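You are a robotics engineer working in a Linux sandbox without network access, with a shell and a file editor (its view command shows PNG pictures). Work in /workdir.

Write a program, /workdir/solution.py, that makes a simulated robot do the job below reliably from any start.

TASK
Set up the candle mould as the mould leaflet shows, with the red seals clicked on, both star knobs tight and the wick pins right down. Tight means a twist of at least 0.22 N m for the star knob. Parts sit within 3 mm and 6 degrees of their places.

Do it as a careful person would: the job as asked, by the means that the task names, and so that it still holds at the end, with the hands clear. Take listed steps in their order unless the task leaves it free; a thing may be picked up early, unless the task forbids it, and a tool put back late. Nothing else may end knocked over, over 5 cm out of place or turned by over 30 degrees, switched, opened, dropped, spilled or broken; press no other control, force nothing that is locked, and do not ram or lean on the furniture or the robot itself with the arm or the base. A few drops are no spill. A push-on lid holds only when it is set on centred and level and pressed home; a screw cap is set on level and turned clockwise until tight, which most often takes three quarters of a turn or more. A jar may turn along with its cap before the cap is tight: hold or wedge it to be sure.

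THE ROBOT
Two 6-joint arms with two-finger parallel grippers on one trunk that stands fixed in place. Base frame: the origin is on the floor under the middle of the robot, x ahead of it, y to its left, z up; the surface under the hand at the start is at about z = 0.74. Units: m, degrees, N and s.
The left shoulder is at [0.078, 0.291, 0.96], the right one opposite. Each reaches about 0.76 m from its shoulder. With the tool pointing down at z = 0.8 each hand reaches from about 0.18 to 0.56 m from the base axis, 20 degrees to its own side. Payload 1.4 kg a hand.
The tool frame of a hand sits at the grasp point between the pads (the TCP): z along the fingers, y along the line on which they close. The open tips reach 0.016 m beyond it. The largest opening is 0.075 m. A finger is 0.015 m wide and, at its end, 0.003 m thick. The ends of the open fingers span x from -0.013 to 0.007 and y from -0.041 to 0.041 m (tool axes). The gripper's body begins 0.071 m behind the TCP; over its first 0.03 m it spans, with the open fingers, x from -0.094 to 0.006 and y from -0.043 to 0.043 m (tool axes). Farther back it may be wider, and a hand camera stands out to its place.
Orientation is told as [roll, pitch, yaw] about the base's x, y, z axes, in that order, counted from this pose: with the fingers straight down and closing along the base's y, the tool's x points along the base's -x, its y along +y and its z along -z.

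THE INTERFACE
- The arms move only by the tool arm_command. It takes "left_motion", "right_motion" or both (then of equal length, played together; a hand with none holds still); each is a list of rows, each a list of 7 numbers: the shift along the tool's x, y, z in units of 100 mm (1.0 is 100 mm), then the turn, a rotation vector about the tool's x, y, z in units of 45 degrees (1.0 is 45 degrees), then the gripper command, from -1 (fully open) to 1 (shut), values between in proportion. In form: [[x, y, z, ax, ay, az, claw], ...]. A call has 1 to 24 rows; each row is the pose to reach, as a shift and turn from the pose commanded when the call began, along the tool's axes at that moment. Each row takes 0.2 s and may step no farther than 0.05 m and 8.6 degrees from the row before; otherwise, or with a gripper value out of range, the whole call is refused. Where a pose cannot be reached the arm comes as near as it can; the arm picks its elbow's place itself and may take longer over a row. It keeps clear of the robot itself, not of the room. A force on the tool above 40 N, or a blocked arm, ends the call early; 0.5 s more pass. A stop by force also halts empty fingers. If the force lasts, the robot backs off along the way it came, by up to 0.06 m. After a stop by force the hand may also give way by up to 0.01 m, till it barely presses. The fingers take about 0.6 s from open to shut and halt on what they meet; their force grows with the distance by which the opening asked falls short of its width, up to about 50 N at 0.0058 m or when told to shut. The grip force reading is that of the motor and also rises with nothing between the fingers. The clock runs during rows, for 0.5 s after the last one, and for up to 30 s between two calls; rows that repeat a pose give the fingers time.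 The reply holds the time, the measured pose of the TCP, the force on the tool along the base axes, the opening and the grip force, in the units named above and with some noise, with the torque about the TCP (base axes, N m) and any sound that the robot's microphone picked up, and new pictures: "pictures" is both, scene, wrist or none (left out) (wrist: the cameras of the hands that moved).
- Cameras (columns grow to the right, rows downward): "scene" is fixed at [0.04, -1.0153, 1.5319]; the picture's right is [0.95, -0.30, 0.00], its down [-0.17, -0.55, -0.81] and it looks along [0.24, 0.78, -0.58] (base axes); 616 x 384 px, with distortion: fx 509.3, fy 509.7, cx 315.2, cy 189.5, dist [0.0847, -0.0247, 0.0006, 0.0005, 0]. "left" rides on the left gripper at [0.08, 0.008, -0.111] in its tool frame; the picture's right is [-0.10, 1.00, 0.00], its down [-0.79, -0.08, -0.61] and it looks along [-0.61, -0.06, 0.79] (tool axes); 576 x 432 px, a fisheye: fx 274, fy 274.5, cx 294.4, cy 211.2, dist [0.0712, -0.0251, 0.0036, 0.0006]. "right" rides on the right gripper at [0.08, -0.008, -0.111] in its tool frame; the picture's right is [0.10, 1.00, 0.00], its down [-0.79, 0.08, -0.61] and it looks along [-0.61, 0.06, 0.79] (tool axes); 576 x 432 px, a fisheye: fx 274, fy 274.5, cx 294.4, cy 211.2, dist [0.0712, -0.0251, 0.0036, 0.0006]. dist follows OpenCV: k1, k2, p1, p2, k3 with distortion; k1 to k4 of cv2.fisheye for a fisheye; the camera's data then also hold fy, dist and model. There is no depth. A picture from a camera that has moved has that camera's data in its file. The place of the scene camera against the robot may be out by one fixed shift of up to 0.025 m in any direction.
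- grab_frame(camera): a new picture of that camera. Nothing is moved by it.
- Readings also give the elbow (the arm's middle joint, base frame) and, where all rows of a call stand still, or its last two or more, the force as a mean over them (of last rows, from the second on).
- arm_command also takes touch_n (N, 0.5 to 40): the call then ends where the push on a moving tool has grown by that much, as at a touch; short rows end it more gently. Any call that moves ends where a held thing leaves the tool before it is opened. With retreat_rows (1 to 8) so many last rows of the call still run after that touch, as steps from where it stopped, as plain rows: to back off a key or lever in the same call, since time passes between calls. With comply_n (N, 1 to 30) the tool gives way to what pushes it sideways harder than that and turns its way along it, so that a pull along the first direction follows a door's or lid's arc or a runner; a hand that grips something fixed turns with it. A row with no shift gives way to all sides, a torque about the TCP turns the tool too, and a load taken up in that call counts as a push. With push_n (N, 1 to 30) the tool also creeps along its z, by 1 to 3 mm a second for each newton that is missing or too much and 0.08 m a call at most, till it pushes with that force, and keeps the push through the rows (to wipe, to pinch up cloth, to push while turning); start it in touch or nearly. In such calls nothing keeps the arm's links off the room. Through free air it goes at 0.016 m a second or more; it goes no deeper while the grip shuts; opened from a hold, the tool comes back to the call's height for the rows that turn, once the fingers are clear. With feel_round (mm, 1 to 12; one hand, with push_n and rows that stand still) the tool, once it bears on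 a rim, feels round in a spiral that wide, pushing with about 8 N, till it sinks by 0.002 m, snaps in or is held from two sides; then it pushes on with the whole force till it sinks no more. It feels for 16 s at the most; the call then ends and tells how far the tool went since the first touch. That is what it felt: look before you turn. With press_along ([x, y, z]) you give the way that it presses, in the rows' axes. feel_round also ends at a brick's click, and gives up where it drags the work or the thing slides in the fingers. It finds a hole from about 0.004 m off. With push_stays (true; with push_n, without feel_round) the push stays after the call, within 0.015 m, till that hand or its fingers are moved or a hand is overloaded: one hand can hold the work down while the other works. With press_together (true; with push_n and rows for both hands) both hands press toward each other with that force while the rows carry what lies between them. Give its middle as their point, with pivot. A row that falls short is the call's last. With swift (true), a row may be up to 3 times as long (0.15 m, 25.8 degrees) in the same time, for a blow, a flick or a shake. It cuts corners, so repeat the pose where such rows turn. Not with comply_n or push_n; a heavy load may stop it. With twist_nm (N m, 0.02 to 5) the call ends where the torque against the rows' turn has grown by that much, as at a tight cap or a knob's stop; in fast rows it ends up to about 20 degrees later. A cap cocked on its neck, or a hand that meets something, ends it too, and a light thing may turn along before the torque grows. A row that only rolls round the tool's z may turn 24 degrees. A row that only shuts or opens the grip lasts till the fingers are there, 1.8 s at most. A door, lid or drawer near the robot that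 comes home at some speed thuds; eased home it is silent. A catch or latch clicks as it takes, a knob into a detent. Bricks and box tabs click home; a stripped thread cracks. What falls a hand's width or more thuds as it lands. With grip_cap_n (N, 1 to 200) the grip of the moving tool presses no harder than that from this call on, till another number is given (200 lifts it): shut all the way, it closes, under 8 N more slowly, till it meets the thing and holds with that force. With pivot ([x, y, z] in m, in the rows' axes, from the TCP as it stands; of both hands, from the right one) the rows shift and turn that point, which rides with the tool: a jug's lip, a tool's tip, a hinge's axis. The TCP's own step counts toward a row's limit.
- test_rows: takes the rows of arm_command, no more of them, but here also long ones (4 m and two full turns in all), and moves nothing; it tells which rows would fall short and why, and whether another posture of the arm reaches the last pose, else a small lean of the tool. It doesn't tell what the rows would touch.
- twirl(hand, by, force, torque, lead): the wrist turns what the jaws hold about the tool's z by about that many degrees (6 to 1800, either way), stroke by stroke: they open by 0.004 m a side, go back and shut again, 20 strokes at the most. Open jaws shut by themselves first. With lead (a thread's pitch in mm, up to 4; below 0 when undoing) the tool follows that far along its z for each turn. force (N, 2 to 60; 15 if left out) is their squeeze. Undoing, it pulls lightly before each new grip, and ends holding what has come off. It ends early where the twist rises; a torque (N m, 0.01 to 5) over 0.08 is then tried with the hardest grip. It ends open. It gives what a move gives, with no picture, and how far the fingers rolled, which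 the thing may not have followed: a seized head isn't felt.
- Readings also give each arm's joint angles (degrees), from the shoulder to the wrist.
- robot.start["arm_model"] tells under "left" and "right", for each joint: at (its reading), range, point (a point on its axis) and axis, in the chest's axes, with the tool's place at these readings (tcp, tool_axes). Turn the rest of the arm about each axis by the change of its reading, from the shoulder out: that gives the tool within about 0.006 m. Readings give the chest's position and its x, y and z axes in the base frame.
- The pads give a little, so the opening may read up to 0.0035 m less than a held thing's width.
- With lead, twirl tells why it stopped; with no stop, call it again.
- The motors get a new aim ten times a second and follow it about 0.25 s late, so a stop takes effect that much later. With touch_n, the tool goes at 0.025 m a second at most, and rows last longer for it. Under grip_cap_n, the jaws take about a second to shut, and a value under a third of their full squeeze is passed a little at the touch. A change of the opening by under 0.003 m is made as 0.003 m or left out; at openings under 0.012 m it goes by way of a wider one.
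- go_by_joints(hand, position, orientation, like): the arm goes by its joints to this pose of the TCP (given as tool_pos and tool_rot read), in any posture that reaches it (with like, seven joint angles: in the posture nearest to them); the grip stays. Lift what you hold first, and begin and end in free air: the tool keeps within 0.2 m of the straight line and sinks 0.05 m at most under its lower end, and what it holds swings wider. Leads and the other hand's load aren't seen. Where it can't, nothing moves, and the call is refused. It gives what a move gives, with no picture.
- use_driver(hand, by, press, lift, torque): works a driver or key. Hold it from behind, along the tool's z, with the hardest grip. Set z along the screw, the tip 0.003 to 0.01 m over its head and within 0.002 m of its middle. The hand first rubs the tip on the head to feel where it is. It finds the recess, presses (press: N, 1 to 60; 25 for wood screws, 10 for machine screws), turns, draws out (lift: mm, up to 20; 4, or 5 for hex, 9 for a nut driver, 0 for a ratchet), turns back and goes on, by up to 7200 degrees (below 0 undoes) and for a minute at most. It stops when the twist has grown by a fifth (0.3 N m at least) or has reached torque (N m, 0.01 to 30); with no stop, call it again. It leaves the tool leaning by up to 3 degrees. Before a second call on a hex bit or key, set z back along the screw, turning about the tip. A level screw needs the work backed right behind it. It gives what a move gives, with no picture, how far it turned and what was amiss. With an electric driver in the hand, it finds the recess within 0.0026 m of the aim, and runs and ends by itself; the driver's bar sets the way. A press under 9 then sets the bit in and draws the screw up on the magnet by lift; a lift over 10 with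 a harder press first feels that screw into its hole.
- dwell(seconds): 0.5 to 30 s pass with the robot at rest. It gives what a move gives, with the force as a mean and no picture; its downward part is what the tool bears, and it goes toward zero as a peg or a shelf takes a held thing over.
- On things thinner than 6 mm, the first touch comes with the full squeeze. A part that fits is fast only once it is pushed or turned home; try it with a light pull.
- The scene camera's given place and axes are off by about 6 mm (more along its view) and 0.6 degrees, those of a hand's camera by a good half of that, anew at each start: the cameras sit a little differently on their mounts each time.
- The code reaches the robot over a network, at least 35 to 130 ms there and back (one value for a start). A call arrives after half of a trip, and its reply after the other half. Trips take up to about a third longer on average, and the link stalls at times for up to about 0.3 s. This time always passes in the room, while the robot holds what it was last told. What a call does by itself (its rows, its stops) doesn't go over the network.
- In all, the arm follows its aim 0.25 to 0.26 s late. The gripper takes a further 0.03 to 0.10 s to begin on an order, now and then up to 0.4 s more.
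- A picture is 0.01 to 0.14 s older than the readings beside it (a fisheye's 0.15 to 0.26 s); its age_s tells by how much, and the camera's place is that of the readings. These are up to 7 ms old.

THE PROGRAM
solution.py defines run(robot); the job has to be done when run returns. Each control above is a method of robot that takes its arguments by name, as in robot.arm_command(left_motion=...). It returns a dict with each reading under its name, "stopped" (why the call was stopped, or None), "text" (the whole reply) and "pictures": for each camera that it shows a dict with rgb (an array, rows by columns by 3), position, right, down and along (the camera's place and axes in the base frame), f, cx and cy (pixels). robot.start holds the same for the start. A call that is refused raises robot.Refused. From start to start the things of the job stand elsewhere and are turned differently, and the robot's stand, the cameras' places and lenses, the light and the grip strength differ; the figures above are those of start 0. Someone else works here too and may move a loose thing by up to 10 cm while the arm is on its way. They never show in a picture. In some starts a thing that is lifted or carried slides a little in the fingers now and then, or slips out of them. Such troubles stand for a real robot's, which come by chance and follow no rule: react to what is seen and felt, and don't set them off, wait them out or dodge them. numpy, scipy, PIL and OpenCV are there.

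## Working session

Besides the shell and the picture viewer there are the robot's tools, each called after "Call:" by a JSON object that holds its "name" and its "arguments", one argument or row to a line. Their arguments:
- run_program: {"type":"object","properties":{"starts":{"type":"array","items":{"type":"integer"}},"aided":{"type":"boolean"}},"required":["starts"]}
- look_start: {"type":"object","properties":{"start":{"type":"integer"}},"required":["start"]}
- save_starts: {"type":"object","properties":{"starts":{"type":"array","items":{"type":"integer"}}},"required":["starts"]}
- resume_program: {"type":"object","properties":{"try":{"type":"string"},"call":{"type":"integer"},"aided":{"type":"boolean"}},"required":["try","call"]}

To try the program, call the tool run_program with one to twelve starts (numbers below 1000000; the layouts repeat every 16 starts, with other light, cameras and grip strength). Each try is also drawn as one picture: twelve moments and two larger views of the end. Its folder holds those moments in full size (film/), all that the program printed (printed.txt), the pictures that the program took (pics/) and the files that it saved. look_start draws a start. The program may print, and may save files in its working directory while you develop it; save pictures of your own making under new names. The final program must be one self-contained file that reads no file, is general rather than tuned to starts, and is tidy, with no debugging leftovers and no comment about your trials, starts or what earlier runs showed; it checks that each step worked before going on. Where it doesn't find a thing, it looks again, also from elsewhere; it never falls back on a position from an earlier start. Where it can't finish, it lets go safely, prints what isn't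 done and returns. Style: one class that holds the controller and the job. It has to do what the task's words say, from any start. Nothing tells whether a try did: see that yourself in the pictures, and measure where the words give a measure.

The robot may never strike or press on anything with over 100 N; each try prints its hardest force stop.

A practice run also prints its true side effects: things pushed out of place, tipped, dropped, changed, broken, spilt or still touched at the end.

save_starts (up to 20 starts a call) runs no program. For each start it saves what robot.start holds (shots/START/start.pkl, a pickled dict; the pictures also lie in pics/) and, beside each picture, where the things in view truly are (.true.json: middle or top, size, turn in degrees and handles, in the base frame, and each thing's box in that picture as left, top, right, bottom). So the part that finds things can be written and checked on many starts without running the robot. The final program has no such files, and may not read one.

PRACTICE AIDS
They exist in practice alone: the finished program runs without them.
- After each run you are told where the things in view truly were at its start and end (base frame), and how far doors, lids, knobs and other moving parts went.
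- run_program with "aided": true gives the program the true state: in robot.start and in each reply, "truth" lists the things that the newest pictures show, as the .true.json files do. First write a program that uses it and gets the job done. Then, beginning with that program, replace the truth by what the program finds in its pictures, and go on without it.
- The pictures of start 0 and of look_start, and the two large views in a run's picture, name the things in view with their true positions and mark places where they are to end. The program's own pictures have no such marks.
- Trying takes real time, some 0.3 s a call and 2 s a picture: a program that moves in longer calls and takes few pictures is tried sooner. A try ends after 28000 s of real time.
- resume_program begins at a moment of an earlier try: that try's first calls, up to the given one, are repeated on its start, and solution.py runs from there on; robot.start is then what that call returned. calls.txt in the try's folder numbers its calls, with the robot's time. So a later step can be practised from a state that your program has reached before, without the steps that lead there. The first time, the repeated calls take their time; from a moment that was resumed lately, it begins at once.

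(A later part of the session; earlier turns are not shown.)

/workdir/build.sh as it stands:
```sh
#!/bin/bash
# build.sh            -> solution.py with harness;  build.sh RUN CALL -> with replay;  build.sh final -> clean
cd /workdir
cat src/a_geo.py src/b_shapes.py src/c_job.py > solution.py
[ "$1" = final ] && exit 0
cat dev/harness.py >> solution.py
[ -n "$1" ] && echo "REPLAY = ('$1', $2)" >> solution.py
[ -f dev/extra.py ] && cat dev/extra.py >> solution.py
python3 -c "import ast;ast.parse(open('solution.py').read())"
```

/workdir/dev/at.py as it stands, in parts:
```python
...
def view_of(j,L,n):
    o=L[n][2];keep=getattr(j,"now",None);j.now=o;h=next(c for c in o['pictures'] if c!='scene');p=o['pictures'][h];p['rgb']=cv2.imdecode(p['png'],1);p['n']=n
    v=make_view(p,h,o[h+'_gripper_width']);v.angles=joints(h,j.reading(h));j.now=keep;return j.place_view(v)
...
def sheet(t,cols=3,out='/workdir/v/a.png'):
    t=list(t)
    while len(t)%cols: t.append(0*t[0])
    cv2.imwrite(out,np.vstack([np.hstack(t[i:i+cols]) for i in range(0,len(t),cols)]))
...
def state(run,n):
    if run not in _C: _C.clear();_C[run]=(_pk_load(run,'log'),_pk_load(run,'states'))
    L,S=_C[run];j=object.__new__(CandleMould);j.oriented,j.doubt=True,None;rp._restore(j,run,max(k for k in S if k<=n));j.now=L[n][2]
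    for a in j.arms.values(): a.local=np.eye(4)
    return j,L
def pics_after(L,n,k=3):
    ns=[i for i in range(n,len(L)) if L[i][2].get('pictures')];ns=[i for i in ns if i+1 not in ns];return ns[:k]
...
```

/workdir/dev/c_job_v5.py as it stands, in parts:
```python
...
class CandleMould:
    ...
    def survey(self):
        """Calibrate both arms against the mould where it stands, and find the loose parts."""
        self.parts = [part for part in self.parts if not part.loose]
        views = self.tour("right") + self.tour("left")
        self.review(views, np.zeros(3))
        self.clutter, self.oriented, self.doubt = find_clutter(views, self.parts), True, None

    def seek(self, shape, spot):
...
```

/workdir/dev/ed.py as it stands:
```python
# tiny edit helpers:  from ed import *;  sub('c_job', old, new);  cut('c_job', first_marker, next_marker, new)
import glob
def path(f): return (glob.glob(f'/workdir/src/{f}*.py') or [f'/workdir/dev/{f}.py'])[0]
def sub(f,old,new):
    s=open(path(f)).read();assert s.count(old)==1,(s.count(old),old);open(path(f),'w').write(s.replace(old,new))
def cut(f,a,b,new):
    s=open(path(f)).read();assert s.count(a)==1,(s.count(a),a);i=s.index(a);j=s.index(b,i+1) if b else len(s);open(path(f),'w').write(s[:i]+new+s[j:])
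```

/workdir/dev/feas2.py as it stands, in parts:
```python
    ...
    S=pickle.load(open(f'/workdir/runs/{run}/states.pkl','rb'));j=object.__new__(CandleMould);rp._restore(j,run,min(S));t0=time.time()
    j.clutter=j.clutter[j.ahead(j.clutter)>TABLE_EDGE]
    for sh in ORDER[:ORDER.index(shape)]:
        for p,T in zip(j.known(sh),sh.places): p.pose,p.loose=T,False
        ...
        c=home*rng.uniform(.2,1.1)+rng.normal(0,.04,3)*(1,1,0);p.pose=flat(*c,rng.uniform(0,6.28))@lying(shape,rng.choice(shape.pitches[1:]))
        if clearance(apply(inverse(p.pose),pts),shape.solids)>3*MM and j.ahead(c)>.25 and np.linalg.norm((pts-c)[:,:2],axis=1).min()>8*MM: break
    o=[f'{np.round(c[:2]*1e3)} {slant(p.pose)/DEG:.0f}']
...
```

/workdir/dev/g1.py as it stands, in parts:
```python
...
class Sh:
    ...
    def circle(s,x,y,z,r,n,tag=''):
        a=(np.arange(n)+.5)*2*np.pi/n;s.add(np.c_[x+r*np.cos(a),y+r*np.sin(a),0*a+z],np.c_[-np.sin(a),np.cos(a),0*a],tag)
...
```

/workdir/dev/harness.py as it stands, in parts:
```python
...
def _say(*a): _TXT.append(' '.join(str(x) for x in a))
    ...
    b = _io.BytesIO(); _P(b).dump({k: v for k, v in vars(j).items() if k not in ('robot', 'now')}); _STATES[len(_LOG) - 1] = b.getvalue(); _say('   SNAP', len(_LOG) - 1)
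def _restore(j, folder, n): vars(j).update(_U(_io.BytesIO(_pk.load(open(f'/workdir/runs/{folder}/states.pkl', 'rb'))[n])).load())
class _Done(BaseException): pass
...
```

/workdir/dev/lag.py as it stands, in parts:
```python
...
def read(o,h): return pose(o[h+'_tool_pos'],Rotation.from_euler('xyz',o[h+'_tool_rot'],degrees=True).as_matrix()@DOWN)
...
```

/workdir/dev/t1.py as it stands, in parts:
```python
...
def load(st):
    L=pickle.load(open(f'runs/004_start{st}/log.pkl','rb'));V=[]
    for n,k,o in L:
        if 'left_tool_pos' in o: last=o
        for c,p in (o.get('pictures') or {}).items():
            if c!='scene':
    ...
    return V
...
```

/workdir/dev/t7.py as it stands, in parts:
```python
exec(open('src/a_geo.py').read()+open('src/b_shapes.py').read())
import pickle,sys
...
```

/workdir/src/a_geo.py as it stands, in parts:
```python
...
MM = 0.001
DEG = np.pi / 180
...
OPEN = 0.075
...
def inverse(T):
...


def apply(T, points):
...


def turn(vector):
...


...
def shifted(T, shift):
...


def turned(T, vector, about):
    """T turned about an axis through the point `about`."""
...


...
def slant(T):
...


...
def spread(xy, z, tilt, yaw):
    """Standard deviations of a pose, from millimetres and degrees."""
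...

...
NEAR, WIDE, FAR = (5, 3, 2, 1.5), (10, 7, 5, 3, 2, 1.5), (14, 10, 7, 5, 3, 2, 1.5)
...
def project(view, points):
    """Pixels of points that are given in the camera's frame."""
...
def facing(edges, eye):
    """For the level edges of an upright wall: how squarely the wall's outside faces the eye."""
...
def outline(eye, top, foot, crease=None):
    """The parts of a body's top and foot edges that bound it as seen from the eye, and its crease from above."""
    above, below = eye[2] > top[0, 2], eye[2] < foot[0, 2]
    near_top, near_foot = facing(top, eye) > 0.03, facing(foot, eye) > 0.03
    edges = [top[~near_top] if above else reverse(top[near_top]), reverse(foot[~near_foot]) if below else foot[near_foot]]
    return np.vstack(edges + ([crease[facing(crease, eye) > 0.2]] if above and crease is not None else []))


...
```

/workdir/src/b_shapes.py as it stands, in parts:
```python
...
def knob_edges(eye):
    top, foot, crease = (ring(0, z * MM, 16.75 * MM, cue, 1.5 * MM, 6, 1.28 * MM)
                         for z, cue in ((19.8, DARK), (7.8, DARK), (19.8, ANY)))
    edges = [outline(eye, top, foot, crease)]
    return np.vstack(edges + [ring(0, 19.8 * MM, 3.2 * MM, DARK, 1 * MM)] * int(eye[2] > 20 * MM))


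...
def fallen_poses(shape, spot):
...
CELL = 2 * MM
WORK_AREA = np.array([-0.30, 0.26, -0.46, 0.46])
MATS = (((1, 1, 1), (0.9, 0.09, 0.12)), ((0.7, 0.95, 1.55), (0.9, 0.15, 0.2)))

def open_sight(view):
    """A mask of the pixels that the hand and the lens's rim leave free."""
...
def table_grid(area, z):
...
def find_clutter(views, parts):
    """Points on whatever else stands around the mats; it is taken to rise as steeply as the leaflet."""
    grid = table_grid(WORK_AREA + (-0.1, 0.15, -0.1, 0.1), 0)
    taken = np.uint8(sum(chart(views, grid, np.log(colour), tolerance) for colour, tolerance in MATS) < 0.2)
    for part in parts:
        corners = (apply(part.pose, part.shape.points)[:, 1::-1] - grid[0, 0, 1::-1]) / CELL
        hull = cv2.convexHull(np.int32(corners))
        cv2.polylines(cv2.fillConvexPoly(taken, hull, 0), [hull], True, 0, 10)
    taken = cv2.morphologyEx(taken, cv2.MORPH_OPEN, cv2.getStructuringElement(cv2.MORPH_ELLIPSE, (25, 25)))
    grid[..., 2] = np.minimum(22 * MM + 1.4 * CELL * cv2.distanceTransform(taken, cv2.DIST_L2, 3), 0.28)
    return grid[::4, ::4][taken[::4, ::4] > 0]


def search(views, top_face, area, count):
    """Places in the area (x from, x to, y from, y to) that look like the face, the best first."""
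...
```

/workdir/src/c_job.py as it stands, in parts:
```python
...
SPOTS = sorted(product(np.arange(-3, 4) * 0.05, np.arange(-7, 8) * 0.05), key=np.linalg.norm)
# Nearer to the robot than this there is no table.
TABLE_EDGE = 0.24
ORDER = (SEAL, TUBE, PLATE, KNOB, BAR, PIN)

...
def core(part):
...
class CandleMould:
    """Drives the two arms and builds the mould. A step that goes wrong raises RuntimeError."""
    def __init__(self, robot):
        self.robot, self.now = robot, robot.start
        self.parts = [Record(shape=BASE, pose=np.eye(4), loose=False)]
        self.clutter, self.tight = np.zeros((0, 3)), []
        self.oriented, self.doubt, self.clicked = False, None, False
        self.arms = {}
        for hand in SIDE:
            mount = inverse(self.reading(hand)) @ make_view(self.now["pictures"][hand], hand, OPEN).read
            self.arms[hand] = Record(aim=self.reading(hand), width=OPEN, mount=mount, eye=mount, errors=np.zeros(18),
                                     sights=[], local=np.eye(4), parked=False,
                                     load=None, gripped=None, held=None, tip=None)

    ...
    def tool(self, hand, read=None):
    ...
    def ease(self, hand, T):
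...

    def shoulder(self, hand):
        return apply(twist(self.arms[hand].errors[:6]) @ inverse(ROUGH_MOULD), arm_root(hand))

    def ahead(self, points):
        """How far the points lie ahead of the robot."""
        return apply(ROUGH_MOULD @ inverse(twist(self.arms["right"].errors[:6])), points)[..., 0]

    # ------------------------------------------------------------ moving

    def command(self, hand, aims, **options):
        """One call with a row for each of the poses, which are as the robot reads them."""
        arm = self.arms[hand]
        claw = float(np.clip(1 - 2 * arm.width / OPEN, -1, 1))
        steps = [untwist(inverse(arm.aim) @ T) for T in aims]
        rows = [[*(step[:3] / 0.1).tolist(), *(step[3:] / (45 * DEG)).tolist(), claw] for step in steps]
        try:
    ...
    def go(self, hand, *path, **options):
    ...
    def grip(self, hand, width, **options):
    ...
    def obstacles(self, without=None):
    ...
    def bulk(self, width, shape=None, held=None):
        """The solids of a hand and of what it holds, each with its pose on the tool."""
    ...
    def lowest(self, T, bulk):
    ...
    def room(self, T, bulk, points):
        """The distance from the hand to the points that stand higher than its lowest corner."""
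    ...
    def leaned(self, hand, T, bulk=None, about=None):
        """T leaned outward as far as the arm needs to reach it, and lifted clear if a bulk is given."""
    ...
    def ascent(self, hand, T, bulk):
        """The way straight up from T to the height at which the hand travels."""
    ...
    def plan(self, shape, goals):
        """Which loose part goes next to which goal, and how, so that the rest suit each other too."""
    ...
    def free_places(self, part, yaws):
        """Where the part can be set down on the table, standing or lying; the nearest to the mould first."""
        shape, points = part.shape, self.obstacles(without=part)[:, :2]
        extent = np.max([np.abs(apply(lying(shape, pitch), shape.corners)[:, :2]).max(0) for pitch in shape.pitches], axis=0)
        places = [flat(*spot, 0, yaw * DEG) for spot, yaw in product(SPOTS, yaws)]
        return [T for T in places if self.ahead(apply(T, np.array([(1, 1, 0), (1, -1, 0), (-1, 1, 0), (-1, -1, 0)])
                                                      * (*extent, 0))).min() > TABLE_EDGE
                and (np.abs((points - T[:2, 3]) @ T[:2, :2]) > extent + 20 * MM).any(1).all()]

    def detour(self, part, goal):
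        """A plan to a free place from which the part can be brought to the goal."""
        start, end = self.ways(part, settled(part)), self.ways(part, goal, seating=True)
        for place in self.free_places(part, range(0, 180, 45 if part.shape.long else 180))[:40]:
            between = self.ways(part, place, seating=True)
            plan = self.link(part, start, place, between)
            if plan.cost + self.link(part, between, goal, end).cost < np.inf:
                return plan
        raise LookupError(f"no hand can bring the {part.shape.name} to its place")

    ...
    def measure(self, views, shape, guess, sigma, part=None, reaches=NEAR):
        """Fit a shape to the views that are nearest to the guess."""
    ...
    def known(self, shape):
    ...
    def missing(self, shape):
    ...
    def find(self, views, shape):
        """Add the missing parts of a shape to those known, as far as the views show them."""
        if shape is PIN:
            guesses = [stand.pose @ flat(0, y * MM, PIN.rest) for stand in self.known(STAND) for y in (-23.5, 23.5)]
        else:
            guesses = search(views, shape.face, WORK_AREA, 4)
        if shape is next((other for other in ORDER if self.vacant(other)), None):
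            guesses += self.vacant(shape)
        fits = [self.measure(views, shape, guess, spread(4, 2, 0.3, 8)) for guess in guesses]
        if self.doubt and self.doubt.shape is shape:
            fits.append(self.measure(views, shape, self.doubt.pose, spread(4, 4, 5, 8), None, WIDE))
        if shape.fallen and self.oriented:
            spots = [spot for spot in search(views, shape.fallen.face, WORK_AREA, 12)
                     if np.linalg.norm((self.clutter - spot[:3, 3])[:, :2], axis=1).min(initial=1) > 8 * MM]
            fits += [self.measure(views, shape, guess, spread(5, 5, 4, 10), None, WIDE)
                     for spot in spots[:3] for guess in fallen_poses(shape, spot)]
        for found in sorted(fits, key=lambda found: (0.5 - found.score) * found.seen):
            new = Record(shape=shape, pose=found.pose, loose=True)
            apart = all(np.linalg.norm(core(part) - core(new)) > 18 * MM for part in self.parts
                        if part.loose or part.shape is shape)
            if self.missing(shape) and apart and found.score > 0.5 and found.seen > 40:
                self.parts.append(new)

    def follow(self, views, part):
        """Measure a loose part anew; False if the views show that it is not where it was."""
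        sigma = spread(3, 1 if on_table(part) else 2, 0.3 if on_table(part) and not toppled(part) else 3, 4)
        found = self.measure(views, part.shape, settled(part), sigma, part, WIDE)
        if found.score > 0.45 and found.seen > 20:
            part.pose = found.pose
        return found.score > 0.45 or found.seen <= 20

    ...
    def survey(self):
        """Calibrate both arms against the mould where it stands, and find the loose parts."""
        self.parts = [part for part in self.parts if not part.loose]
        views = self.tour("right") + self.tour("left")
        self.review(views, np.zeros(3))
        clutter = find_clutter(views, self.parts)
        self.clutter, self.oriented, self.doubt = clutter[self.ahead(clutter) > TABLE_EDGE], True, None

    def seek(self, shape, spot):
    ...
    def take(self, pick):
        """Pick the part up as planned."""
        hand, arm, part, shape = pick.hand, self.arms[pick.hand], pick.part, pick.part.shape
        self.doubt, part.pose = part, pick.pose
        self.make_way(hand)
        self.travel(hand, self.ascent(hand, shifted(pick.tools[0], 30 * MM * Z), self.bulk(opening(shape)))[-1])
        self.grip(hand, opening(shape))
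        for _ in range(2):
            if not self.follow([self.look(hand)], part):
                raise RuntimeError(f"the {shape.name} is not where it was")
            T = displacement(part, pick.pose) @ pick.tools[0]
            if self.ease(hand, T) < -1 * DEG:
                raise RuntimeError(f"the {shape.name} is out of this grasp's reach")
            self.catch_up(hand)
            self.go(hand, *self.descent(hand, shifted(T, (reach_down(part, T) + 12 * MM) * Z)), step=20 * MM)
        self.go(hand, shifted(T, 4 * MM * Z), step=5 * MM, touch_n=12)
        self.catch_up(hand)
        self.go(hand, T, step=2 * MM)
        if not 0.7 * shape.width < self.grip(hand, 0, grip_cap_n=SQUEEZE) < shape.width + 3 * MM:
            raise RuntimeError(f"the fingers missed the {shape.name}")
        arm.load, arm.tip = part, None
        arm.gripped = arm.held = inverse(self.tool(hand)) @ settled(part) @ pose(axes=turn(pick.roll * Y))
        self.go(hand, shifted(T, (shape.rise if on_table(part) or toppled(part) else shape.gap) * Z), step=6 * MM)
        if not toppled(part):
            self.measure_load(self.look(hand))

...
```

View /workdir/v/a.png

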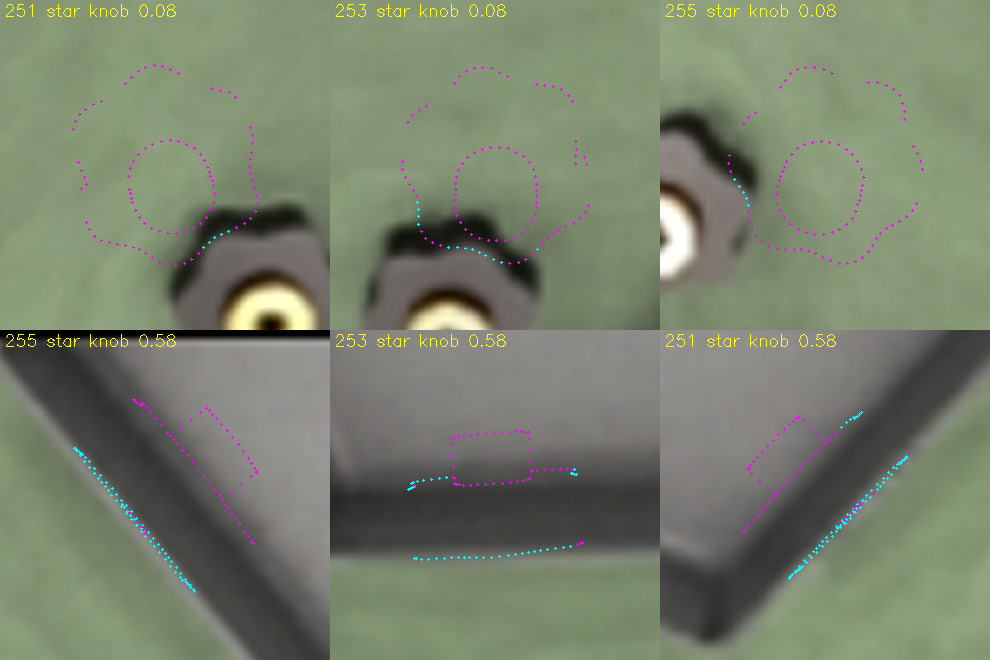

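```bash
cd /workdir && cat > dev/clut.py <<'EOF'
import sys,pickle;sys.path.insert(0,'/workdir/dev')
from at import *
t=[]
for run in sys.argv[1:]:
    S=pickle.load(open(f'/workdir/runs/{run}/states.pkl','rb'));n1=min(S);j,L=state(run,n1)
    V=[view_of(j,L,n) for n in pics_after(L,1,40) if n<=n1]
    g=table_grid(WORK_AREA+(-0.1,0.15,-0.1,0.1),0);tot=0;W=1e-3
    for v in V:
        px=project(v,apply(inverse(v.camera),g)).astype(np.float32);off=v.camera[:3,3]-g
        w=cv2.remap(open_sight(v),px,None,cv2.INTER_NEAREST)*np.clip(off[...,2]/np.linalg.norm(off,axis=-1)-.4,0,1)**2
        tot=tot+w[...,None]*cv2.remap(v.colour.astype(np.float32),px,None,cv2.INTER_LINEAR);W=W+w
    c=tot/W[...,None];at_=lambda x,y:c[int((x+.4)/CELL),int((y+.56)/CELL)];f=lambda q:np.round([q[1],q[0]/q[1],q[2]/q[1]],2)
    print(run,'tray',f(at_(0,-.43)),'blue',f(at_(-.05,.48)))
    im=np.uint8(np.clip(c*(105,135,100),0,255))[...,::-1].copy()
    cl=find_clutter(V,j.parts);cl=cl[j.ahead(cl)>TABLE_EDGE]
    for p in cl: cv2.circle(im,(int((p[1]+.56)/CELL),int((p[0]+.4)/CELL)),1,(255,0,255),-1)
    t.append(im[::-1,::-1])
sheet(t,3)
EOF
python3 dev/clut.py 025_start23 025_start25 025_start34 024_start21 024_start24 024_start26 024_start27 024_start28 024_start29
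```

```text
025_start23 tray [1.05 1.13 1.26] blue [0.72 0.98 1.46]
025_start25 tray [1.11 1.13 1.27] blue [0.71 0.99 1.47]
025_start34 tray [1.03 1.13 1.28] blue [0.67 0.98 1.46]
024_start21 tray [1.05 1.13 1.27] blue [0.83 0.98 1.46]
024_start24 tray [1.11 1.13 1.26] blue [0.87 0.99 1.47]
024_start26 tray [1.02 1.14 1.26] blue [0.75 0.98 1.47]
024_start27 tray [1.03 1.14 1.27] blue [0.75 1.   1.48]
024_start28 tray [1.12 1.13 1.26] blue [0.71 0.99 1.46]
024_start29 tray [1.06 1.13 1.27] blue [0.78 0.98 1.46]
```

View /workdir/v/a.png

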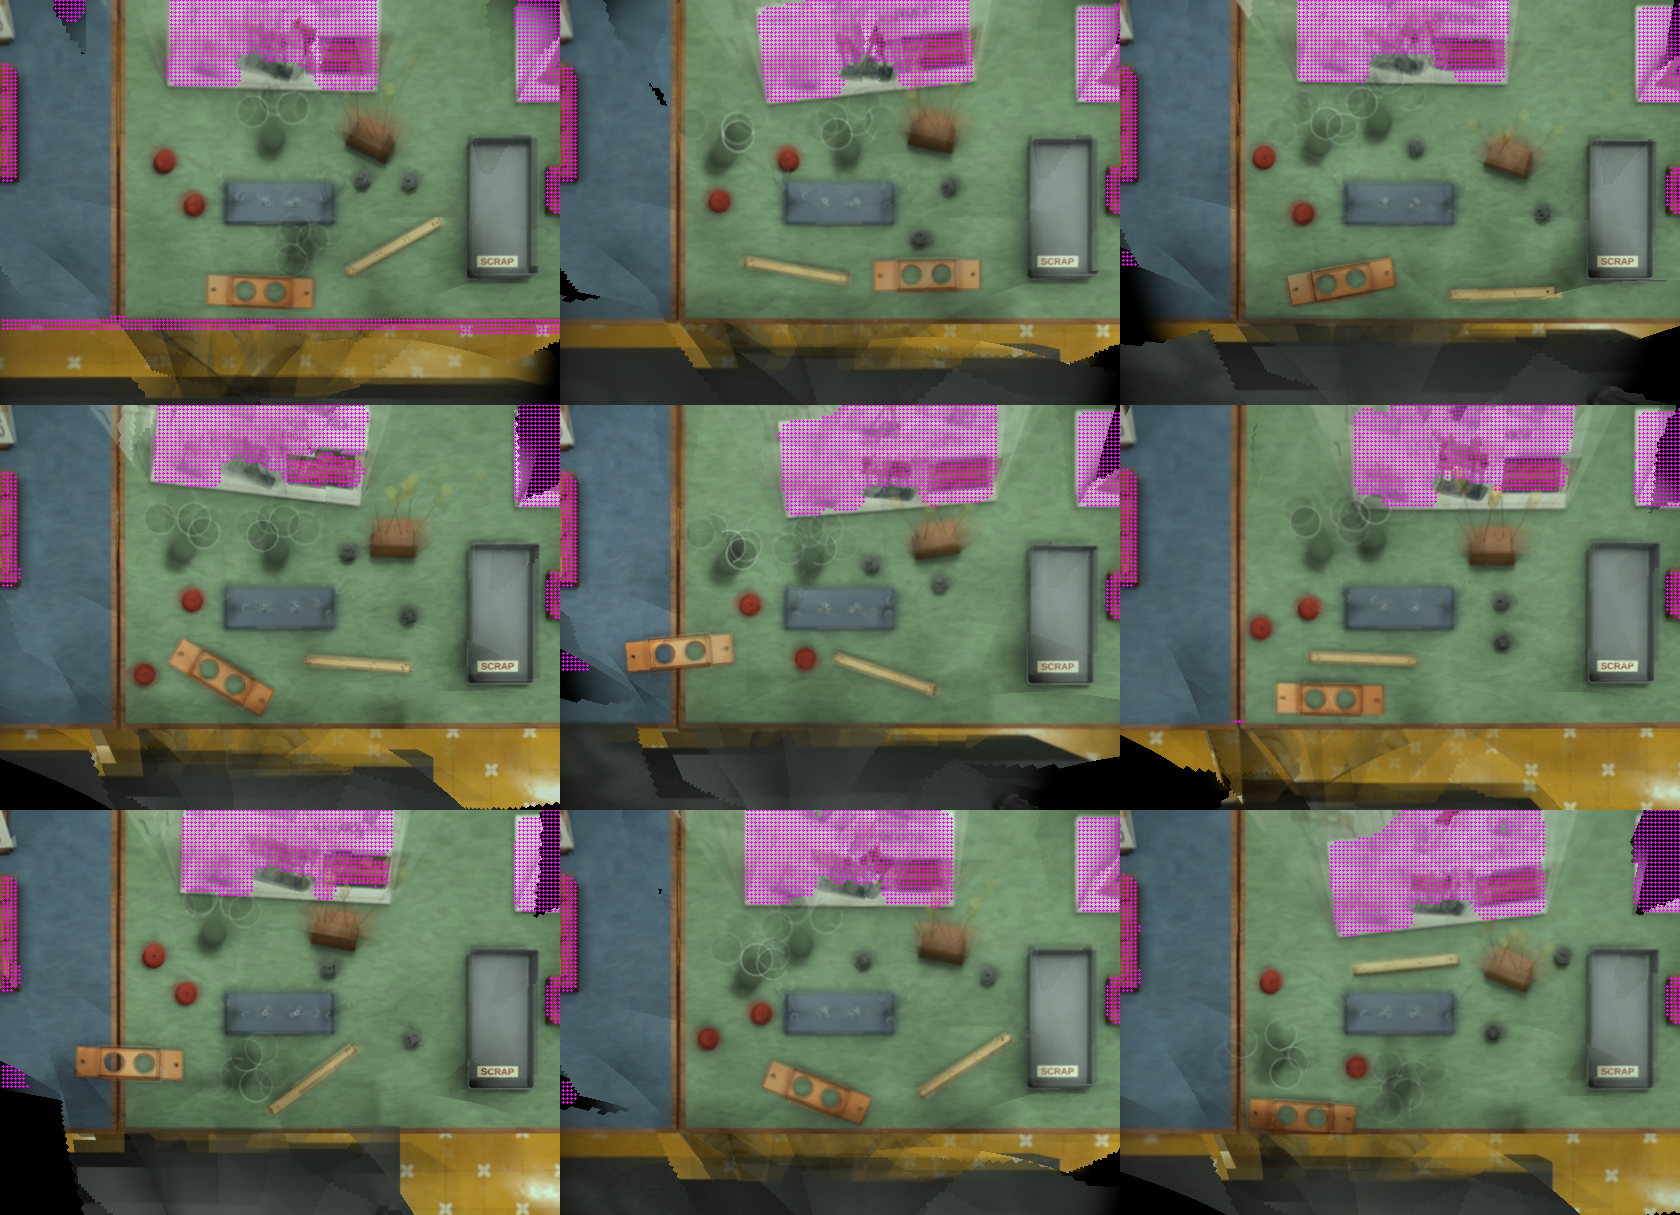

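```bash
cd /workdir && cat > /tmp/e6.py <<'EOF'
import sys;sys.path.insert(0,'/workdir/dev')
from ed import *
sub('b_shapes','((0.7, 0.95, 1.55), (0.9, 0.15, 0.2)))','((0.75, 0.98, 1.47), (0.9, 0.08, 0.11)))')
sub('b_shapes','''    """Points on whatever else stands around the mats; it is taken to rise as steeply as the leaflet."""''',
'''    """Points on all that is neither a mat nor a part.

    Toward the robot that is the floor; anything else is taken to rise as steeply as the leaflet.
    """''')
sub('b_shapes','''    return grid[::4, ::4][taken''','''    grid[grid[..., 0] < -0.18, 2] = -0.1
    return grid[::4, ::4][taken''')
cut('c_job','    def ahead(','    # ------------------------------------------------------------ moving','')
sub('c_job','''# Nearer to the robot than this there is no table.
TABLE_EDGE = 0.24
''','')
cut('c_job','        return [T for T in places if self.ahead','    def detour','''        return [T for T in places if (np.abs((points - T[:2, 3]) @ T[:2, :2]) > extent + 20 * MM).any(1).all()]

''')
sub('c_job','''        clutter = find_clutter(views, self.parts)
        self.clutter, self.oriented, self.doubt = clutter[self.ahead(clutter) > TABLE_EDGE], True, None
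''','''        self.clutter, self.oriented, self.doubt = find_clutter(views, self.parts), True, None
''')
sub('a_geo','''    return np.vstack(edges + ([crease[facing(crease, eye) > 0.2]] if above and crease is not None else []))''',
'''    if crease is not None and eye[2] - top[0, 2] > 0.1 * np.linalg.norm(eye):
        edges.append(crease[facing(crease, eye) > 0.2])
    return np.vstack(edges)''')
sub('b_shapes','* int(eye[2] > 20 * MM))','* int(eye[2] > 20 * MM + 0.2 * np.hypot(*eye[:2])))')
cut('c_job','        if shape.fallen and self.oriented:','    def follow(','''        if shape.fallen and self.oriented:
            taken = np.vstack([self.clutter, *map(core, self.known(shape))])
            spots = [spot for spot in search(views, shape.fallen.face, WORK_AREA, 16)
                     if np.linalg.norm((taken - spot[:3, 3])[:, :2], axis=1).min(initial=1) > 10 * MM]
            fits += [self.measure(views, shape, guess, spread(5, 5, 4, 10), None, WIDE)
                     for spot in spots[:4] for guess in fallen_poses(shape, spot)]
        for found in sorted(fits, key=lambda found: (0.5 - found.score) * found.seen):
            new = Record(shape=shape, pose=found.pose, loose=True)
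            apart = all(np.linalg.norm(core(part) - core(new)) > 18 * MM for part in self.parts
                        if part.loose or part.shape is shape)
            refuted = sum(np.linalg.norm(spot - core(new)) < 12 * MM for spot in self.empty_spots)
            if self.missing(shape) and apart and found.score > 0.5 + 0.07 * refuted and found.seen > 40:
                self.parts.append(new)

''')
sub('c_job','''        self.clutter, self.tight = np.zeros((0, 3)), []
''','''        self.clutter, self.tight, self.empty_spots = np.zeros((0, 3)), [], []
''')
sub('c_job','''                raise RuntimeError(f"the {shape.name} is not where it was")
''','''                self.empty_spots.append(core(part))
                raise RuntimeError(f"the {shape.name} is not where it was")
''')
sub('harness','def _restore(j, folder, n): vars(j)','def _restore(j, folder, n): j.empty_spots = []; vars(j)')
sub('clut',';cl=cl[j.ahead(cl)>TABLE_EDGE]','')
sub('clut','''    t.append(im[::-1,::-1])''','''    t.append(im[::-1,::-1]);j.clutter=cl;o=[]
    for a in j.arms.values(): a.load=None
    for sh in ORDER:
        goals=list(sh.places)
        while goals and any(p.shape is sh and p.loose for p in j.parts):
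            p=j.plan(sh,goals);o.append(f"{sh.name.split()[-1]}:{p.pick.hand[0]}{180-round(slant(p.pick.tools[0])/DEG)}/{p.cost:.0f}" if p.cost<np.inf else sh.name+":INF")
            p.part.pose,p.part.loose=p.goal,False;goals=[g for g in goals if g is not p.goal]
    print(run[4:],*o,flush=True)''')
sub('clut',"    print(run,'tray',f(at_(0,-.43)),'blue',f(at_(-.05,.48)))\n","")
sub('clut',"sheet(t,3)","sheet([cv2.resize(x,None,fx=.7,fy=.7,interpolation=cv2.INTER_AREA) for x in t],4,'/workdir/v/c%s.png'%sys.argv[1][-2:])")
sub('feas2',"    j.clutter=j.clutter[j.ahead(j.clutter)>TABLE_EDGE]\n","    j.clutter[j.clutter[:,0]<-.18,2]=-.1\n")
sub('feas2',"j.ahead(c)>.25","c[0]>-.2")
EOF
python3 /tmp/e6.py; (timeout 570 python3 dev/clut.py 022_start16 023_start17 023_start18 023_start19 023_start20 024_start21 023_start22 025_start23 > /tmp/f1.txt 2>&1 & timeout 570 python3 dev/clut.py 024_start24 025_start25 024_start26 024_start27 024_start28 024_start29 024_start30 023_start31 > /tmp/f2.txt 2>&1; wait); cat /tmp/f1.txt /tmp/f2.txt
```

```text
start16 seal:l0/6 seal:r15/24 tube:r0/9 tube:l25/30 plate:r0/8 knob:r0/1 knob:r35/38 bar:r5/19 pin:r15/18 pin:r20/20
start17 seal:l0/5 seal:r35/77 tube:l0/10 tube:l25/45 plate:r15/20 knob:r0/8 knob:r20/22 bar:r9/86 pin:r20/23 pin:r25/25
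start18 seal:l0/5 seal:r15/23 tube:l0/7 tube:r25/28 plate:l16/70 knob:r0/2 knob:r0/6 bar:r12/51 pin:r10/16 pin:r15/16
start19 seal:r0/4 seal:l15/22 tube:l0/9 tube:r20/27 plate:r25/67 knob:r0/4 knob:r0/8 bar:r0/16 pin:r15/15 pin:r15/17
start20 seal:r0/6 seal:r15/25 tube:r0/2 tube:r0/13 plate:r0/4 knob:r0/1 knob:r0/7 bar:r0/5 pin:r25/25 pin:r25/27
start21 seal:r5/13 seal:r15/26 tube:r0/8 tube:l30/35 plate:r0/3 knob:r0/1 knob:r0/13 bar:r0/5 pin:r20/24 pin:r25/25
start22 seal:l0/7 seal:r15/29 tube:l15/20 tube:l25/43 plate:r5/12 knob:r15/20 knob:r0/21 bar:r0/4 pin:r25/25 pin:r25/27
start23 seal:l20/43 seal:l40/90 tube:r0/7 tube:r40/79 plate:r20/25 knob:r10/12 knob:r35/60 bar:r20/25 pin:r30/31 pin:r35/35
start24 seal:l0/5 seal:r15/30 tube:r0/3 tube:l15/18 plate:r20/26 knob:r0/9 knob:r0/18 bar:r0/10 pin:r10/13 pin:r15/15
start25 seal:l0/19 seal:r20/61 tube:l20/21 tube:r15/26 plate:r5/19 knob:r0/6 knob:r15/21 bar:r0/9 pin:r20/21 pin:r25/25
start26 seal:r0/6 seal:r15/24 tube:r25/30 tube:r30/41 plate:r0/4 knob:r0/5 knob:r0/6 bar:r0/4 pin:r25/28 pin:r30/30
start27 seal:r0/2 seal:r20/44 tube:r0/2 tube:r15/23 plate:r0/4 knob:r0/2 knob:r0/34 bar:r0/20 pin:r15/15 pin:r15/17
start28 seal:l0/6 seal:r0/61 tube:l15/17 tube:r30/37 plate:r0/3 knob:r0/2 knob:r0/18 bar:r0/4 pin:r15/20 pin:r20/20
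start29 seal:r0/5 seal:r35/57 tube:r0/2 tube:r0/6 plate:r4/52 knob:r0/3 knob:r15/17 bar:r0/6 pin:r15/16 pin:r15/17
start30 seal:r0/5 seal:r35/58 tube:r0/1 tube:l30/39 plate:r0/4 knob:r0/4 knob:r0/23 bar:r0/5 pin:r15/19 pin:r20/20
start31 seal:r0/6 seal:l15/23 tube:r0/1 tube:l15/20 plate:r0/10 knob:r0/3 knob:r0/4 bar:r41/100 pin:r15/16 pin:r15/16
```

View /workdir/v/c24.png

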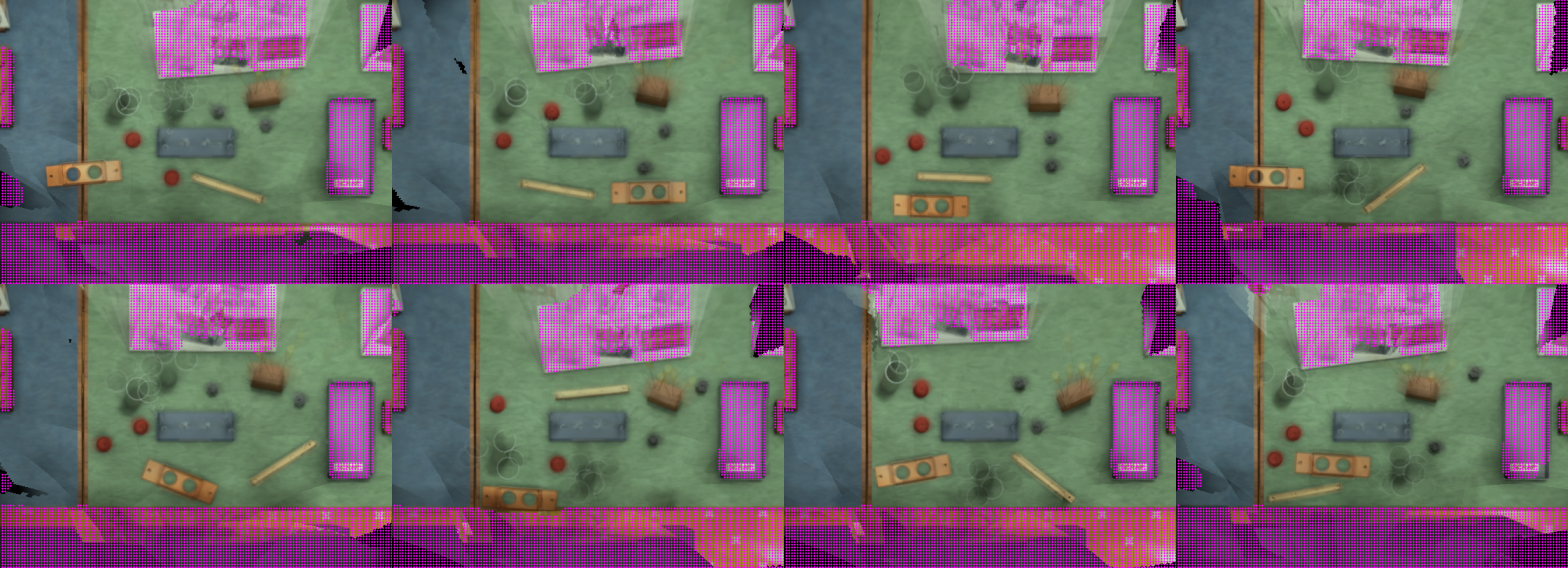

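```bash
cd /workdir && cat > /tmp/e7.py <<'EOF'
import sys;sys.path.insert(0,'/workdir/dev')
from ed import *
sub('b_shapes','''    grid[..., 2] = np.minimum(22''','''    taken = cv2.morphologyEx(taken, cv2.MORPH_CLOSE, np.ones((1, 47), np.uint8))
    grid[..., 2] = np.minimum(22''')
EOF
python3 /tmp/e7.py; cat > dev/drop.py <<'EOF'

# dev only: drop some parts on purpose, to practise the righting
DROPS = ['seal', 'tube', 'star knob', 'wick pin']
_bring = CandleMould.bring
def _dropping(s, hand, goal):
    arm = s.arms[hand]; name = arm.load.shape.name
    if name in DROPS:
        DROPS.remove(name); rng = np.random.default_rng(int(s.now['clock'] * 1000)); _say('!! forced drop', name)
        T = s.tool(hand); bulk = s.bulk(0.05, arm.load.shape, arm.held); top = s.leaned(hand, T, bulk); s.go(hand, *[P for P in s.ascent(hand, T, bulk) if P is not None])
        for _ in range(200):
            P = turned(top, rng.uniform(45, 85) * (.4 if name == 'wick pin' else 1) * DEG * (turn(rng.uniform(0, 6.28) * Z) @ X), top[:3, 3]); P = shifted(P, (0.11 - s.lowest(P, bulk)) * Z)
            if s.ease(hand, P) > 5 * DEG and s.room(P, bulk, s.obstacles()) > .015: break
        else: P = top
        s.go(hand, P); s.grip(hand, OPEN); s.go(hand, top); s.grip(hand, 0)
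        raise RuntimeError('forced drop')
    return _bring(s, hand, goal)
CandleMould.bring = _dropping
EOF
cp dev/drop.py dev/extra.py; ./build.sh
```

```text
(no output)
```

Call:
{"name": "run_program", "arguments": {
  "starts": [37,40,42,44],
  "aided": true
}}

```text
start 37: the program ran to its end; ended at 494 s after 237 calls; force stops 0; side effects: none; picture: runs/026_start37/film.png
truly, at the start (base frame, m): mould tube middle [0.554, 0.018, 0.78], turned 177.0 degrees; wick pin middle [0.563, -0.378, 0.811], turned -91.0 degrees; mould tube middle [0.551, -0.169, 0.78], turned -17.0 degrees; wick pin middle [0.56, -0.425, 0.811], turned -91.0 degrees; pouring plate middle [0.3, -0.059, 0.747], turned 60.0 degrees; wick bar middle [0.325, -0.332, 0.746], turned -94.0 degrees; mould seal middle [0.305, 0.095, 0.75], turned -57.0 degrees; star knob middle [0.543, -0.311, 0.75], turned -68.0 degrees; mould seal middle [0.451, -0.001, 0.75], turned -95.0 degrees; star knob middle [0.417, -0.431, 0.75], turned 174.0 degrees; scrap tray middle [0.42, -0.61, 0.752], turned -90.0 degrees; wing nut middle [0.46, -0.726, 0.885], turned -90.0 degrees; pin block middle [0.562, -0.401, 0.762], turned -92.0 degrees; mould base middle [0.435, -0.175, 0.806], turned -90.0 degrees; reed cap middle [0.46, -0.855, 0.863], turned -90.0 degrees; brass link middle [0.513, 0.363, 0.76], turned -90.0 degrees
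truly, at the end (base frame, m): mould tube middle [0.435, -0.144, 0.794], turned -157.0 degrees; wick pin middle [0.563, -0.378, 0.811], turned -91.0 degrees; mould tube middle [0.503, -0.301, 0.765], turned 9.0 degrees; wick pin middle [0.56, -0.425, 0.811], turned -91.0 degrees; pouring plate middle [0.3, -0.059, 0.747], turned 60.0 degrees; wick bar middle [0.325, -0.332, 0.746], turned -94.0 degrees; mould seal middle [0.435, -0.145, 0.764], turned -150.0 degrees; star knob middle [0.466, -0.328, 0.75], turned -64.0 degrees; mould seal middle [0.435, -0.205, 0.764], turned 162.0 degrees; star knob middle [0.417, -0.431, 0.75], turned 174.0 degrees; scrap tray middle [0.42, -0.61, 0.752], turned -90.0 degrees; wing nut middle [0.46, -0.726, 0.885], turned -90.0 degrees; brass link middle [0.513, 0.407, 0.76], turned -90.0 degrees; brass link middle [0.513, 0.363, 0.76], turned -90.0 degrees; pin block middle [0.562, -0.401, 0.762], turned -92.0 degrees
Trying again: forced drop.
Trying again: forced drop.
Giving up: no hand can reach the fallen tube.
Not done: 1 x tube to fit, 1 x pouring plate to fit, 2 x star knob to fit, 1 x wick bar to fit, 2 x wick pin to fit, 2 x star knob to tighten.

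start 40: the program ran to its end; ended at 218 s after 96 calls; force stops 0; side effects: none; picture: runs/026_start40/film.png
truly, at the start (base frame, m): mould tube middle [0.479, 0.095, 0.78], turned 162.0 degrees; wick pin middle [0.51, -0.295, 0.811], turned -81.0 degrees; mould tube middle [0.482, -0.069, 0.78], turned 22.0 degrees; wick pin middle [0.515, -0.341, 0.811], turned -81.0 degrees; pouring plate middle [0.298, 0.194, 0.747], turned 95.0 degrees; wick bar middle [0.257, -0.216, 0.746], turned -108.0 degrees; mould seal middle [0.393, 0.054, 0.75], turned 99.0 degrees; star knob middle [0.472, -0.19, 0.75], turned -99.0 degrees; mould seal middle [0.287, -0.057, 0.75], turned -22.0 degrees; star knob middle [0.434, -0.325, 0.75], turned -92.0 degrees; scrap tray middle [0.37, -0.56, 0.752], turned -90.0 degrees; wing nut middle [0.41, -0.676, 0.885], turned -90.0 degrees; pin block middle [0.512, -0.318, 0.762], turned -81.0 degrees; brass link middle [0.463, 0.413, 0.76], turned -90.0 degrees; mould base middle [0.385, -0.125, 0.806], turned -90.0 degrees; reed cap middle [0.41, -0.805, 0.863], turned -90.0 degrees
truly, at the end (base frame, m): mould tube middle [0.479, 0.095, 0.78], turned 162.0 degrees; wick pin middle [0.51, -0.295, 0.811], turned -81.0 degrees; mould tube middle [0.482, -0.069, 0.78], turned 22.0 degrees; wick pin middle [0.515, -0.341, 0.811], turned -81.0 degrees; pouring plate middle [0.298, 0.194, 0.747], turned 95.0 degrees; wick bar middle [0.257, -0.216, 0.746], turned -108.0 degrees; mould seal middle [0.385, -0.155, 0.764], turned -6.0 degrees; star knob middle [0.475, -0.191, 0.75], turned -96.0 degrees; mould seal middle [0.444, -0.201, 0.762], turned 76.0 degrees; star knob middle [0.434, -0.325,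 0.75], turned -92.0 degrees; wing nut middle [0.41, -0.676, 0.885], turned -90.0 degrees; scrap tray middle [0.37, -0.56, 0.752], turned -90.0 degrees; brass link middle [0.463, 0.457, 0.76], turned -90.0 degrees; brass link middle [0.463, 0.413, 0.76], turned -90.0 degrees; pin block middle [0.512, -0.318, 0.762], turned -81.0 degrees; brass link middle [0.535, 0.457, 0.76], turned -90.0 degrees
Trying again: the left arm was stopped: stopped in row 10 (left hand): the held thing left the tool; the commanded pose is now the measured one.
Giving up: no hand can reach the fallen seal.
Not done: 1 x seal to fit, 2 x tube to fit, 1 x pouring plate to fit, 2 x star knob to fit, 1 x wick bar to fit, 2 x wick pin to fit, 2 x star knob to tighten.

start 42: the program ran to its end; ended at 381 s after 159 calls; force stops 0; side effects: none; picture: runs/026_start42/film.png
truly, at the start (base frame, m): mould tube middle [0.603, -0.068, 0.78], turned 105.0 degrees; wick pin middle [0.597, -0.386, 0.811], turned -90.0 degrees; mould tube middle [0.624, -0.173, 0.78], turned -151.0 degrees; wick pin middle [0.595, -0.433, 0.811], turned -90.0 degrees; pouring plate middle [0.307, -0.086, 0.747], turned 89.0 degrees; wick bar middle [0.386, -0.151, 0.746], turned 88.0 degrees; mould seal middle [0.446, 0.053, 0.75], turned -107.0 degrees; star knob middle [0.416, -0.43, 0.75], turned -89.0 degrees; mould seal middle [0.485, -0.043, 0.75], turned -29.0 degrees; star knob middle [0.496, -0.429, 0.75], turned -96.0 degrees; mould base middle [0.485, -0.225, 0.806], turned -90.0 degrees; pin block middle [0.596, -0.41, 0.762], turned -90.0 degrees; brass link middle [0.563, 0.313, 0.76], turned -90.0 degrees
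truly, at the end (base frame, m): mould tube middle [0.603, -0.068, 0.78], turned 105.0 degrees; wick pin middle [0.597, -0.386, 0.811], turned -90.0 degrees; mould tube middle [0.624, -0.173, 0.78], turned -151.0 degrees; wick pin middle [0.595, -0.433, 0.811], turned -90.0 degrees; pouring plate middle [0.307, -0.086, 0.747], turned 89.0 degrees; wick bar middle [0.386, -0.151, 0.746], turned 88.0 degrees; mould seal middle [0.446, 0.053, 0.75], turned -107.0 degrees; star knob middle [0.416, -0.43, 0.75], turned -89.0 degrees; mould seal middle [0.65, 0.272, 0.761], turned 156.0 degrees; star knob middle [0.496, -0.429, 0.75], turned -96.0 degrees; scrap tray middle [0.47, -0.66, 0.752], turned -90.0 degrees; brass link middle [0.563, 0.357, 0.76], turned -90.0 degrees; mould base middle [0.485, -0.225, 0.806], turned -90.0 degrees
Trying again: forced drop.
Giving up: no hand can bring the seal to its place.
Not done: 2 x seal to fit, 2 x tube to fit, 1 x pouring plate to fit, 2 x star knob to fit, 1 x wick bar to fit, 2 x wick pin to fit, 2 x star knob to tighten.

start 44: the program ran to its end; ended at 1195 s after 555 calls; force stops 0; side effects: none; picture: runs/026_start44/film.png
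truly, at the start (base frame, m): mould tube middle [0.513, 0.103, 0.78], turned -175.0 degrees; wick pin middle [0.569, -0.258, 0.811], turned -101.0 degrees; mould tube middle [0.575, 0.002, 0.78], turned -127.0 degrees; wick pin middle [0.558, -0.304, 0.811], turned -101.0 degrees; pouring plate middle [0.279, -0.029, 0.747], turned -111.0 degrees; wick bar middle [0.332, -0.324, 0.746], turned 122.0 degrees; mould seal middle [0.385, 0.187, 0.75], turned 129.0 degrees; star knob middle [0.539, -0.123, 0.75], turned -22.0 degrees; mould seal middle [0.435, 0.081, 0.75], turned 32.0 degrees; star knob middle [0.507, -0.371, 0.75], turned -118.0 degrees; scrap tray middle [0.42, -0.51, 0.752], turned -90.0 degrees; wing nut middle [0.46, -0.626, 0.885], turned -90.0 degrees; mould base middle [0.435, -0.075, 0.806], turned -90.0 degrees; pin block middle [0.563, -0.281, 0.762], turned -101.0 degrees; reed cap middle [0.46, -0.755, 0.863], turned -90.0 degrees; rusty reed middle [0.46, -0.755, 0.815], turned -90.0 degrees
truly, at the end (base frame, m): mould tube middle [0.513, 0.103, 0.78], turned -175.0 degrees; wick pin middle [0.569, -0.258, 0.811], turned -101.0 degrees; mould tube middle [0.575, 0.002, 0.78], turned -127.0 degrees; wick pin middle [0.558, -0.304, 0.811], turned -101.0 degrees; pouring plate middle [0.279, -0.029, 0.747], turned -111.0 degrees; wick bar middle [0.332, -0.324, 0.746], turned 122.0 degrees; mould seal middle [0.438, 0.446, 0.75], turned 82.0 degrees; star knob middle [0.539, -0.123, 0.75], turned -22.0 degrees; mould seal middle [0.435, 0.081, 0.75], turned 32.0 degrees; star knob middle [0.507, -0.371, 0.75], turned -118.0 degrees; wing nut middle [0.46, -0.626, 0.885], turned -90.0 degrees; scrap tray middle [0.42, -0.51, 0.752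], turned -90.0 degrees; brass link middle [0.513, 0.463, 0.76], turned -90.0 degrees; brass link middle [0.513, 0.507, 0.76], turned -90.0 degrees; reed cap middle [0.46, -0.755, 0.863], turned -90.0 degrees; rusty reed middle [0.46, -0.755, 0.815], turned -90.0 degrees
Trying again: forced drop.
Trying again: the seal is not where it was.
Trying again: the seal is not where it was.
Trying again: the seal is not where it was.
Giving up: a seal is not to be found.
Not done: 2 x seal to fit, 2 x tube to fit, 1 x pouring plate to fit, 2 x star knob to fit, 1 x wick bar to fit, 2 x wick pin to fit, 2 x star knob to tighten.
```

```bash
cd /workdir; for r in 37 40 42 44; do echo == $r; grep "^!! [fbtpd]\|^>> seek\|^>> turn_over\|^   plan\|left the" runs/026_start$r/log.txt | cut -c1-130 | head -22; done; cat > /tmp/t4.py <<'EOF'
import pickle,cv2,numpy as np
t=[]
for r,key in ((37,-1),(40,-1),(42,-1)):
    txt=open(f'/workdir/runs/026_start{r}/log.txt').read().split('\n');i=[k for k,l in enumerate(txt) if l.startswith('   plan found')][-1]
    ns=[int(l.split()[0][1:]) for l in txt[:i] if l.startswith('#') and 'P' in l.split()[3]];ns=[n for n in ns if n+1 not in ns][-2:]
    L=pickle.load(open(f'/workdir/runs/026_start{r}/log.pkl','rb'))
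    t.append(np.vstack([cv2.imdecode(next(iter(L[n][2]['pictures'].values()))['png'],1)[:330,:,::-1] for n in ns]))
cv2.imwrite('/workdir/v/a.png',np.hstack(t))
EOF
python3 /tmp/t4.py
```

```text
== 37
   plan cost 11 right tilt 5 from [-130 270] to [0 -30]
!! forced drop seal
!! fit_part forced drop
>> seek seal
   plan found True [16 175 10] slant 0 az -131
   plan found True [90 94 24] slant 89 az -122
   plan cost 14 right tilt 5 from [16 175] to [0 -30]
>> turn_over seal
   plan pick_fallen cost 175 right 0 [87 90 29][58 -15 0]
   plan landing cost 284 right 93 [-100 -6 28][90 -15 0] [-100 -7 26][90 -31 0]
>> seek seal
   plan found False [0 -30 23] slant 0 az 0
   plan found True [-95 -1 23] slant 91 az -89
>> turn_over seal
   plan pick_fallen cost 118 right 0 [-95 -3 31][-89 29 0]
   plan landing cost 45 right 0 [-8 205 16][-30 -46 0]
>> seek seal
   plan found False [0 -30 23] slant 0 az 0
   plan found True [-2 201 11] slant 0 az 138
   plan cost 25 right tilt 15 from [-2 201] to [0 30]
   plan cost 7 right tilt 0 from [115 5] to [0 -30]
!! forced drop tube
== 40
   plan cost 5 left tilt 0 from [-98 68] to [0 30]
!! forced drop seal
#53 135s l arm_c10  [-102.2 69.6 186.8] [-95 -62 56] load[-87.0 56.6 185.0][-8.6 -77.4 -51.2] F [1 0 1] [-0.01 0.00 -0.01] w0.0 34
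!! fit_part the left arm was stopped: stopped in row 10 (left hand): the held thing left the tool; the commanded pose is now the m
!! install the left arm was stopped: stopped in row 10 (left hand): the held thing left the tool; the commanded pose is now the me
>> seek seal
   plan found True [8 178 11] slant 0 az -9
   plan found True [61 -76 17] slant 89 az -10
   plan cost 12 right tilt 5 from [8 178] to [0 -30]
>> turn_over seal
!! pick_fallen no hand can reach the fallen seal
!! turn_over no hand can reach the fallen seal
== 42
   plan cost 5 right tilt 0 from [0 183] to [0 -30]
!! forced drop seal
!! fit_part forced drop
>> seek seal
   plan found True [-40 279 10] slant 0 az 33
   plan found True [-37 264 21] slant 89 az -50
   plan cost inf from [-40 279] to [0 30]
!! detour no hand can bring the seal to its place
== 44
   plan cost 6 left tilt 0 from [-49 262] to [0 30]
!! forced drop seal
!! fit_part forced drop
>> seek seal
   plan found True [-0 156 13] slant 0 az -65
   plan found True [-53 263 164] slant 14 az 93
   plan cost 6 left tilt 0 from [-53 260] to [0 30]
!! take the seal is not where it was
>> seek seal
   plan found True [-0 155 13] slant 0 az -61
   plan found True [-55 264 164] slant 12 az 95
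   plan cost 6 left tilt 0 from [-55 262] to [0 30]
!! take the seal is not where it was
>> seek seal
   plan found True [-0 156 12] slant 0 az -111
   plan found True [-55 263 163] slant 12 az 93
   plan cost 6 left tilt 0 from [-55 261] to [0 30]
!! take the seal is not where it was
>> seek seal
```

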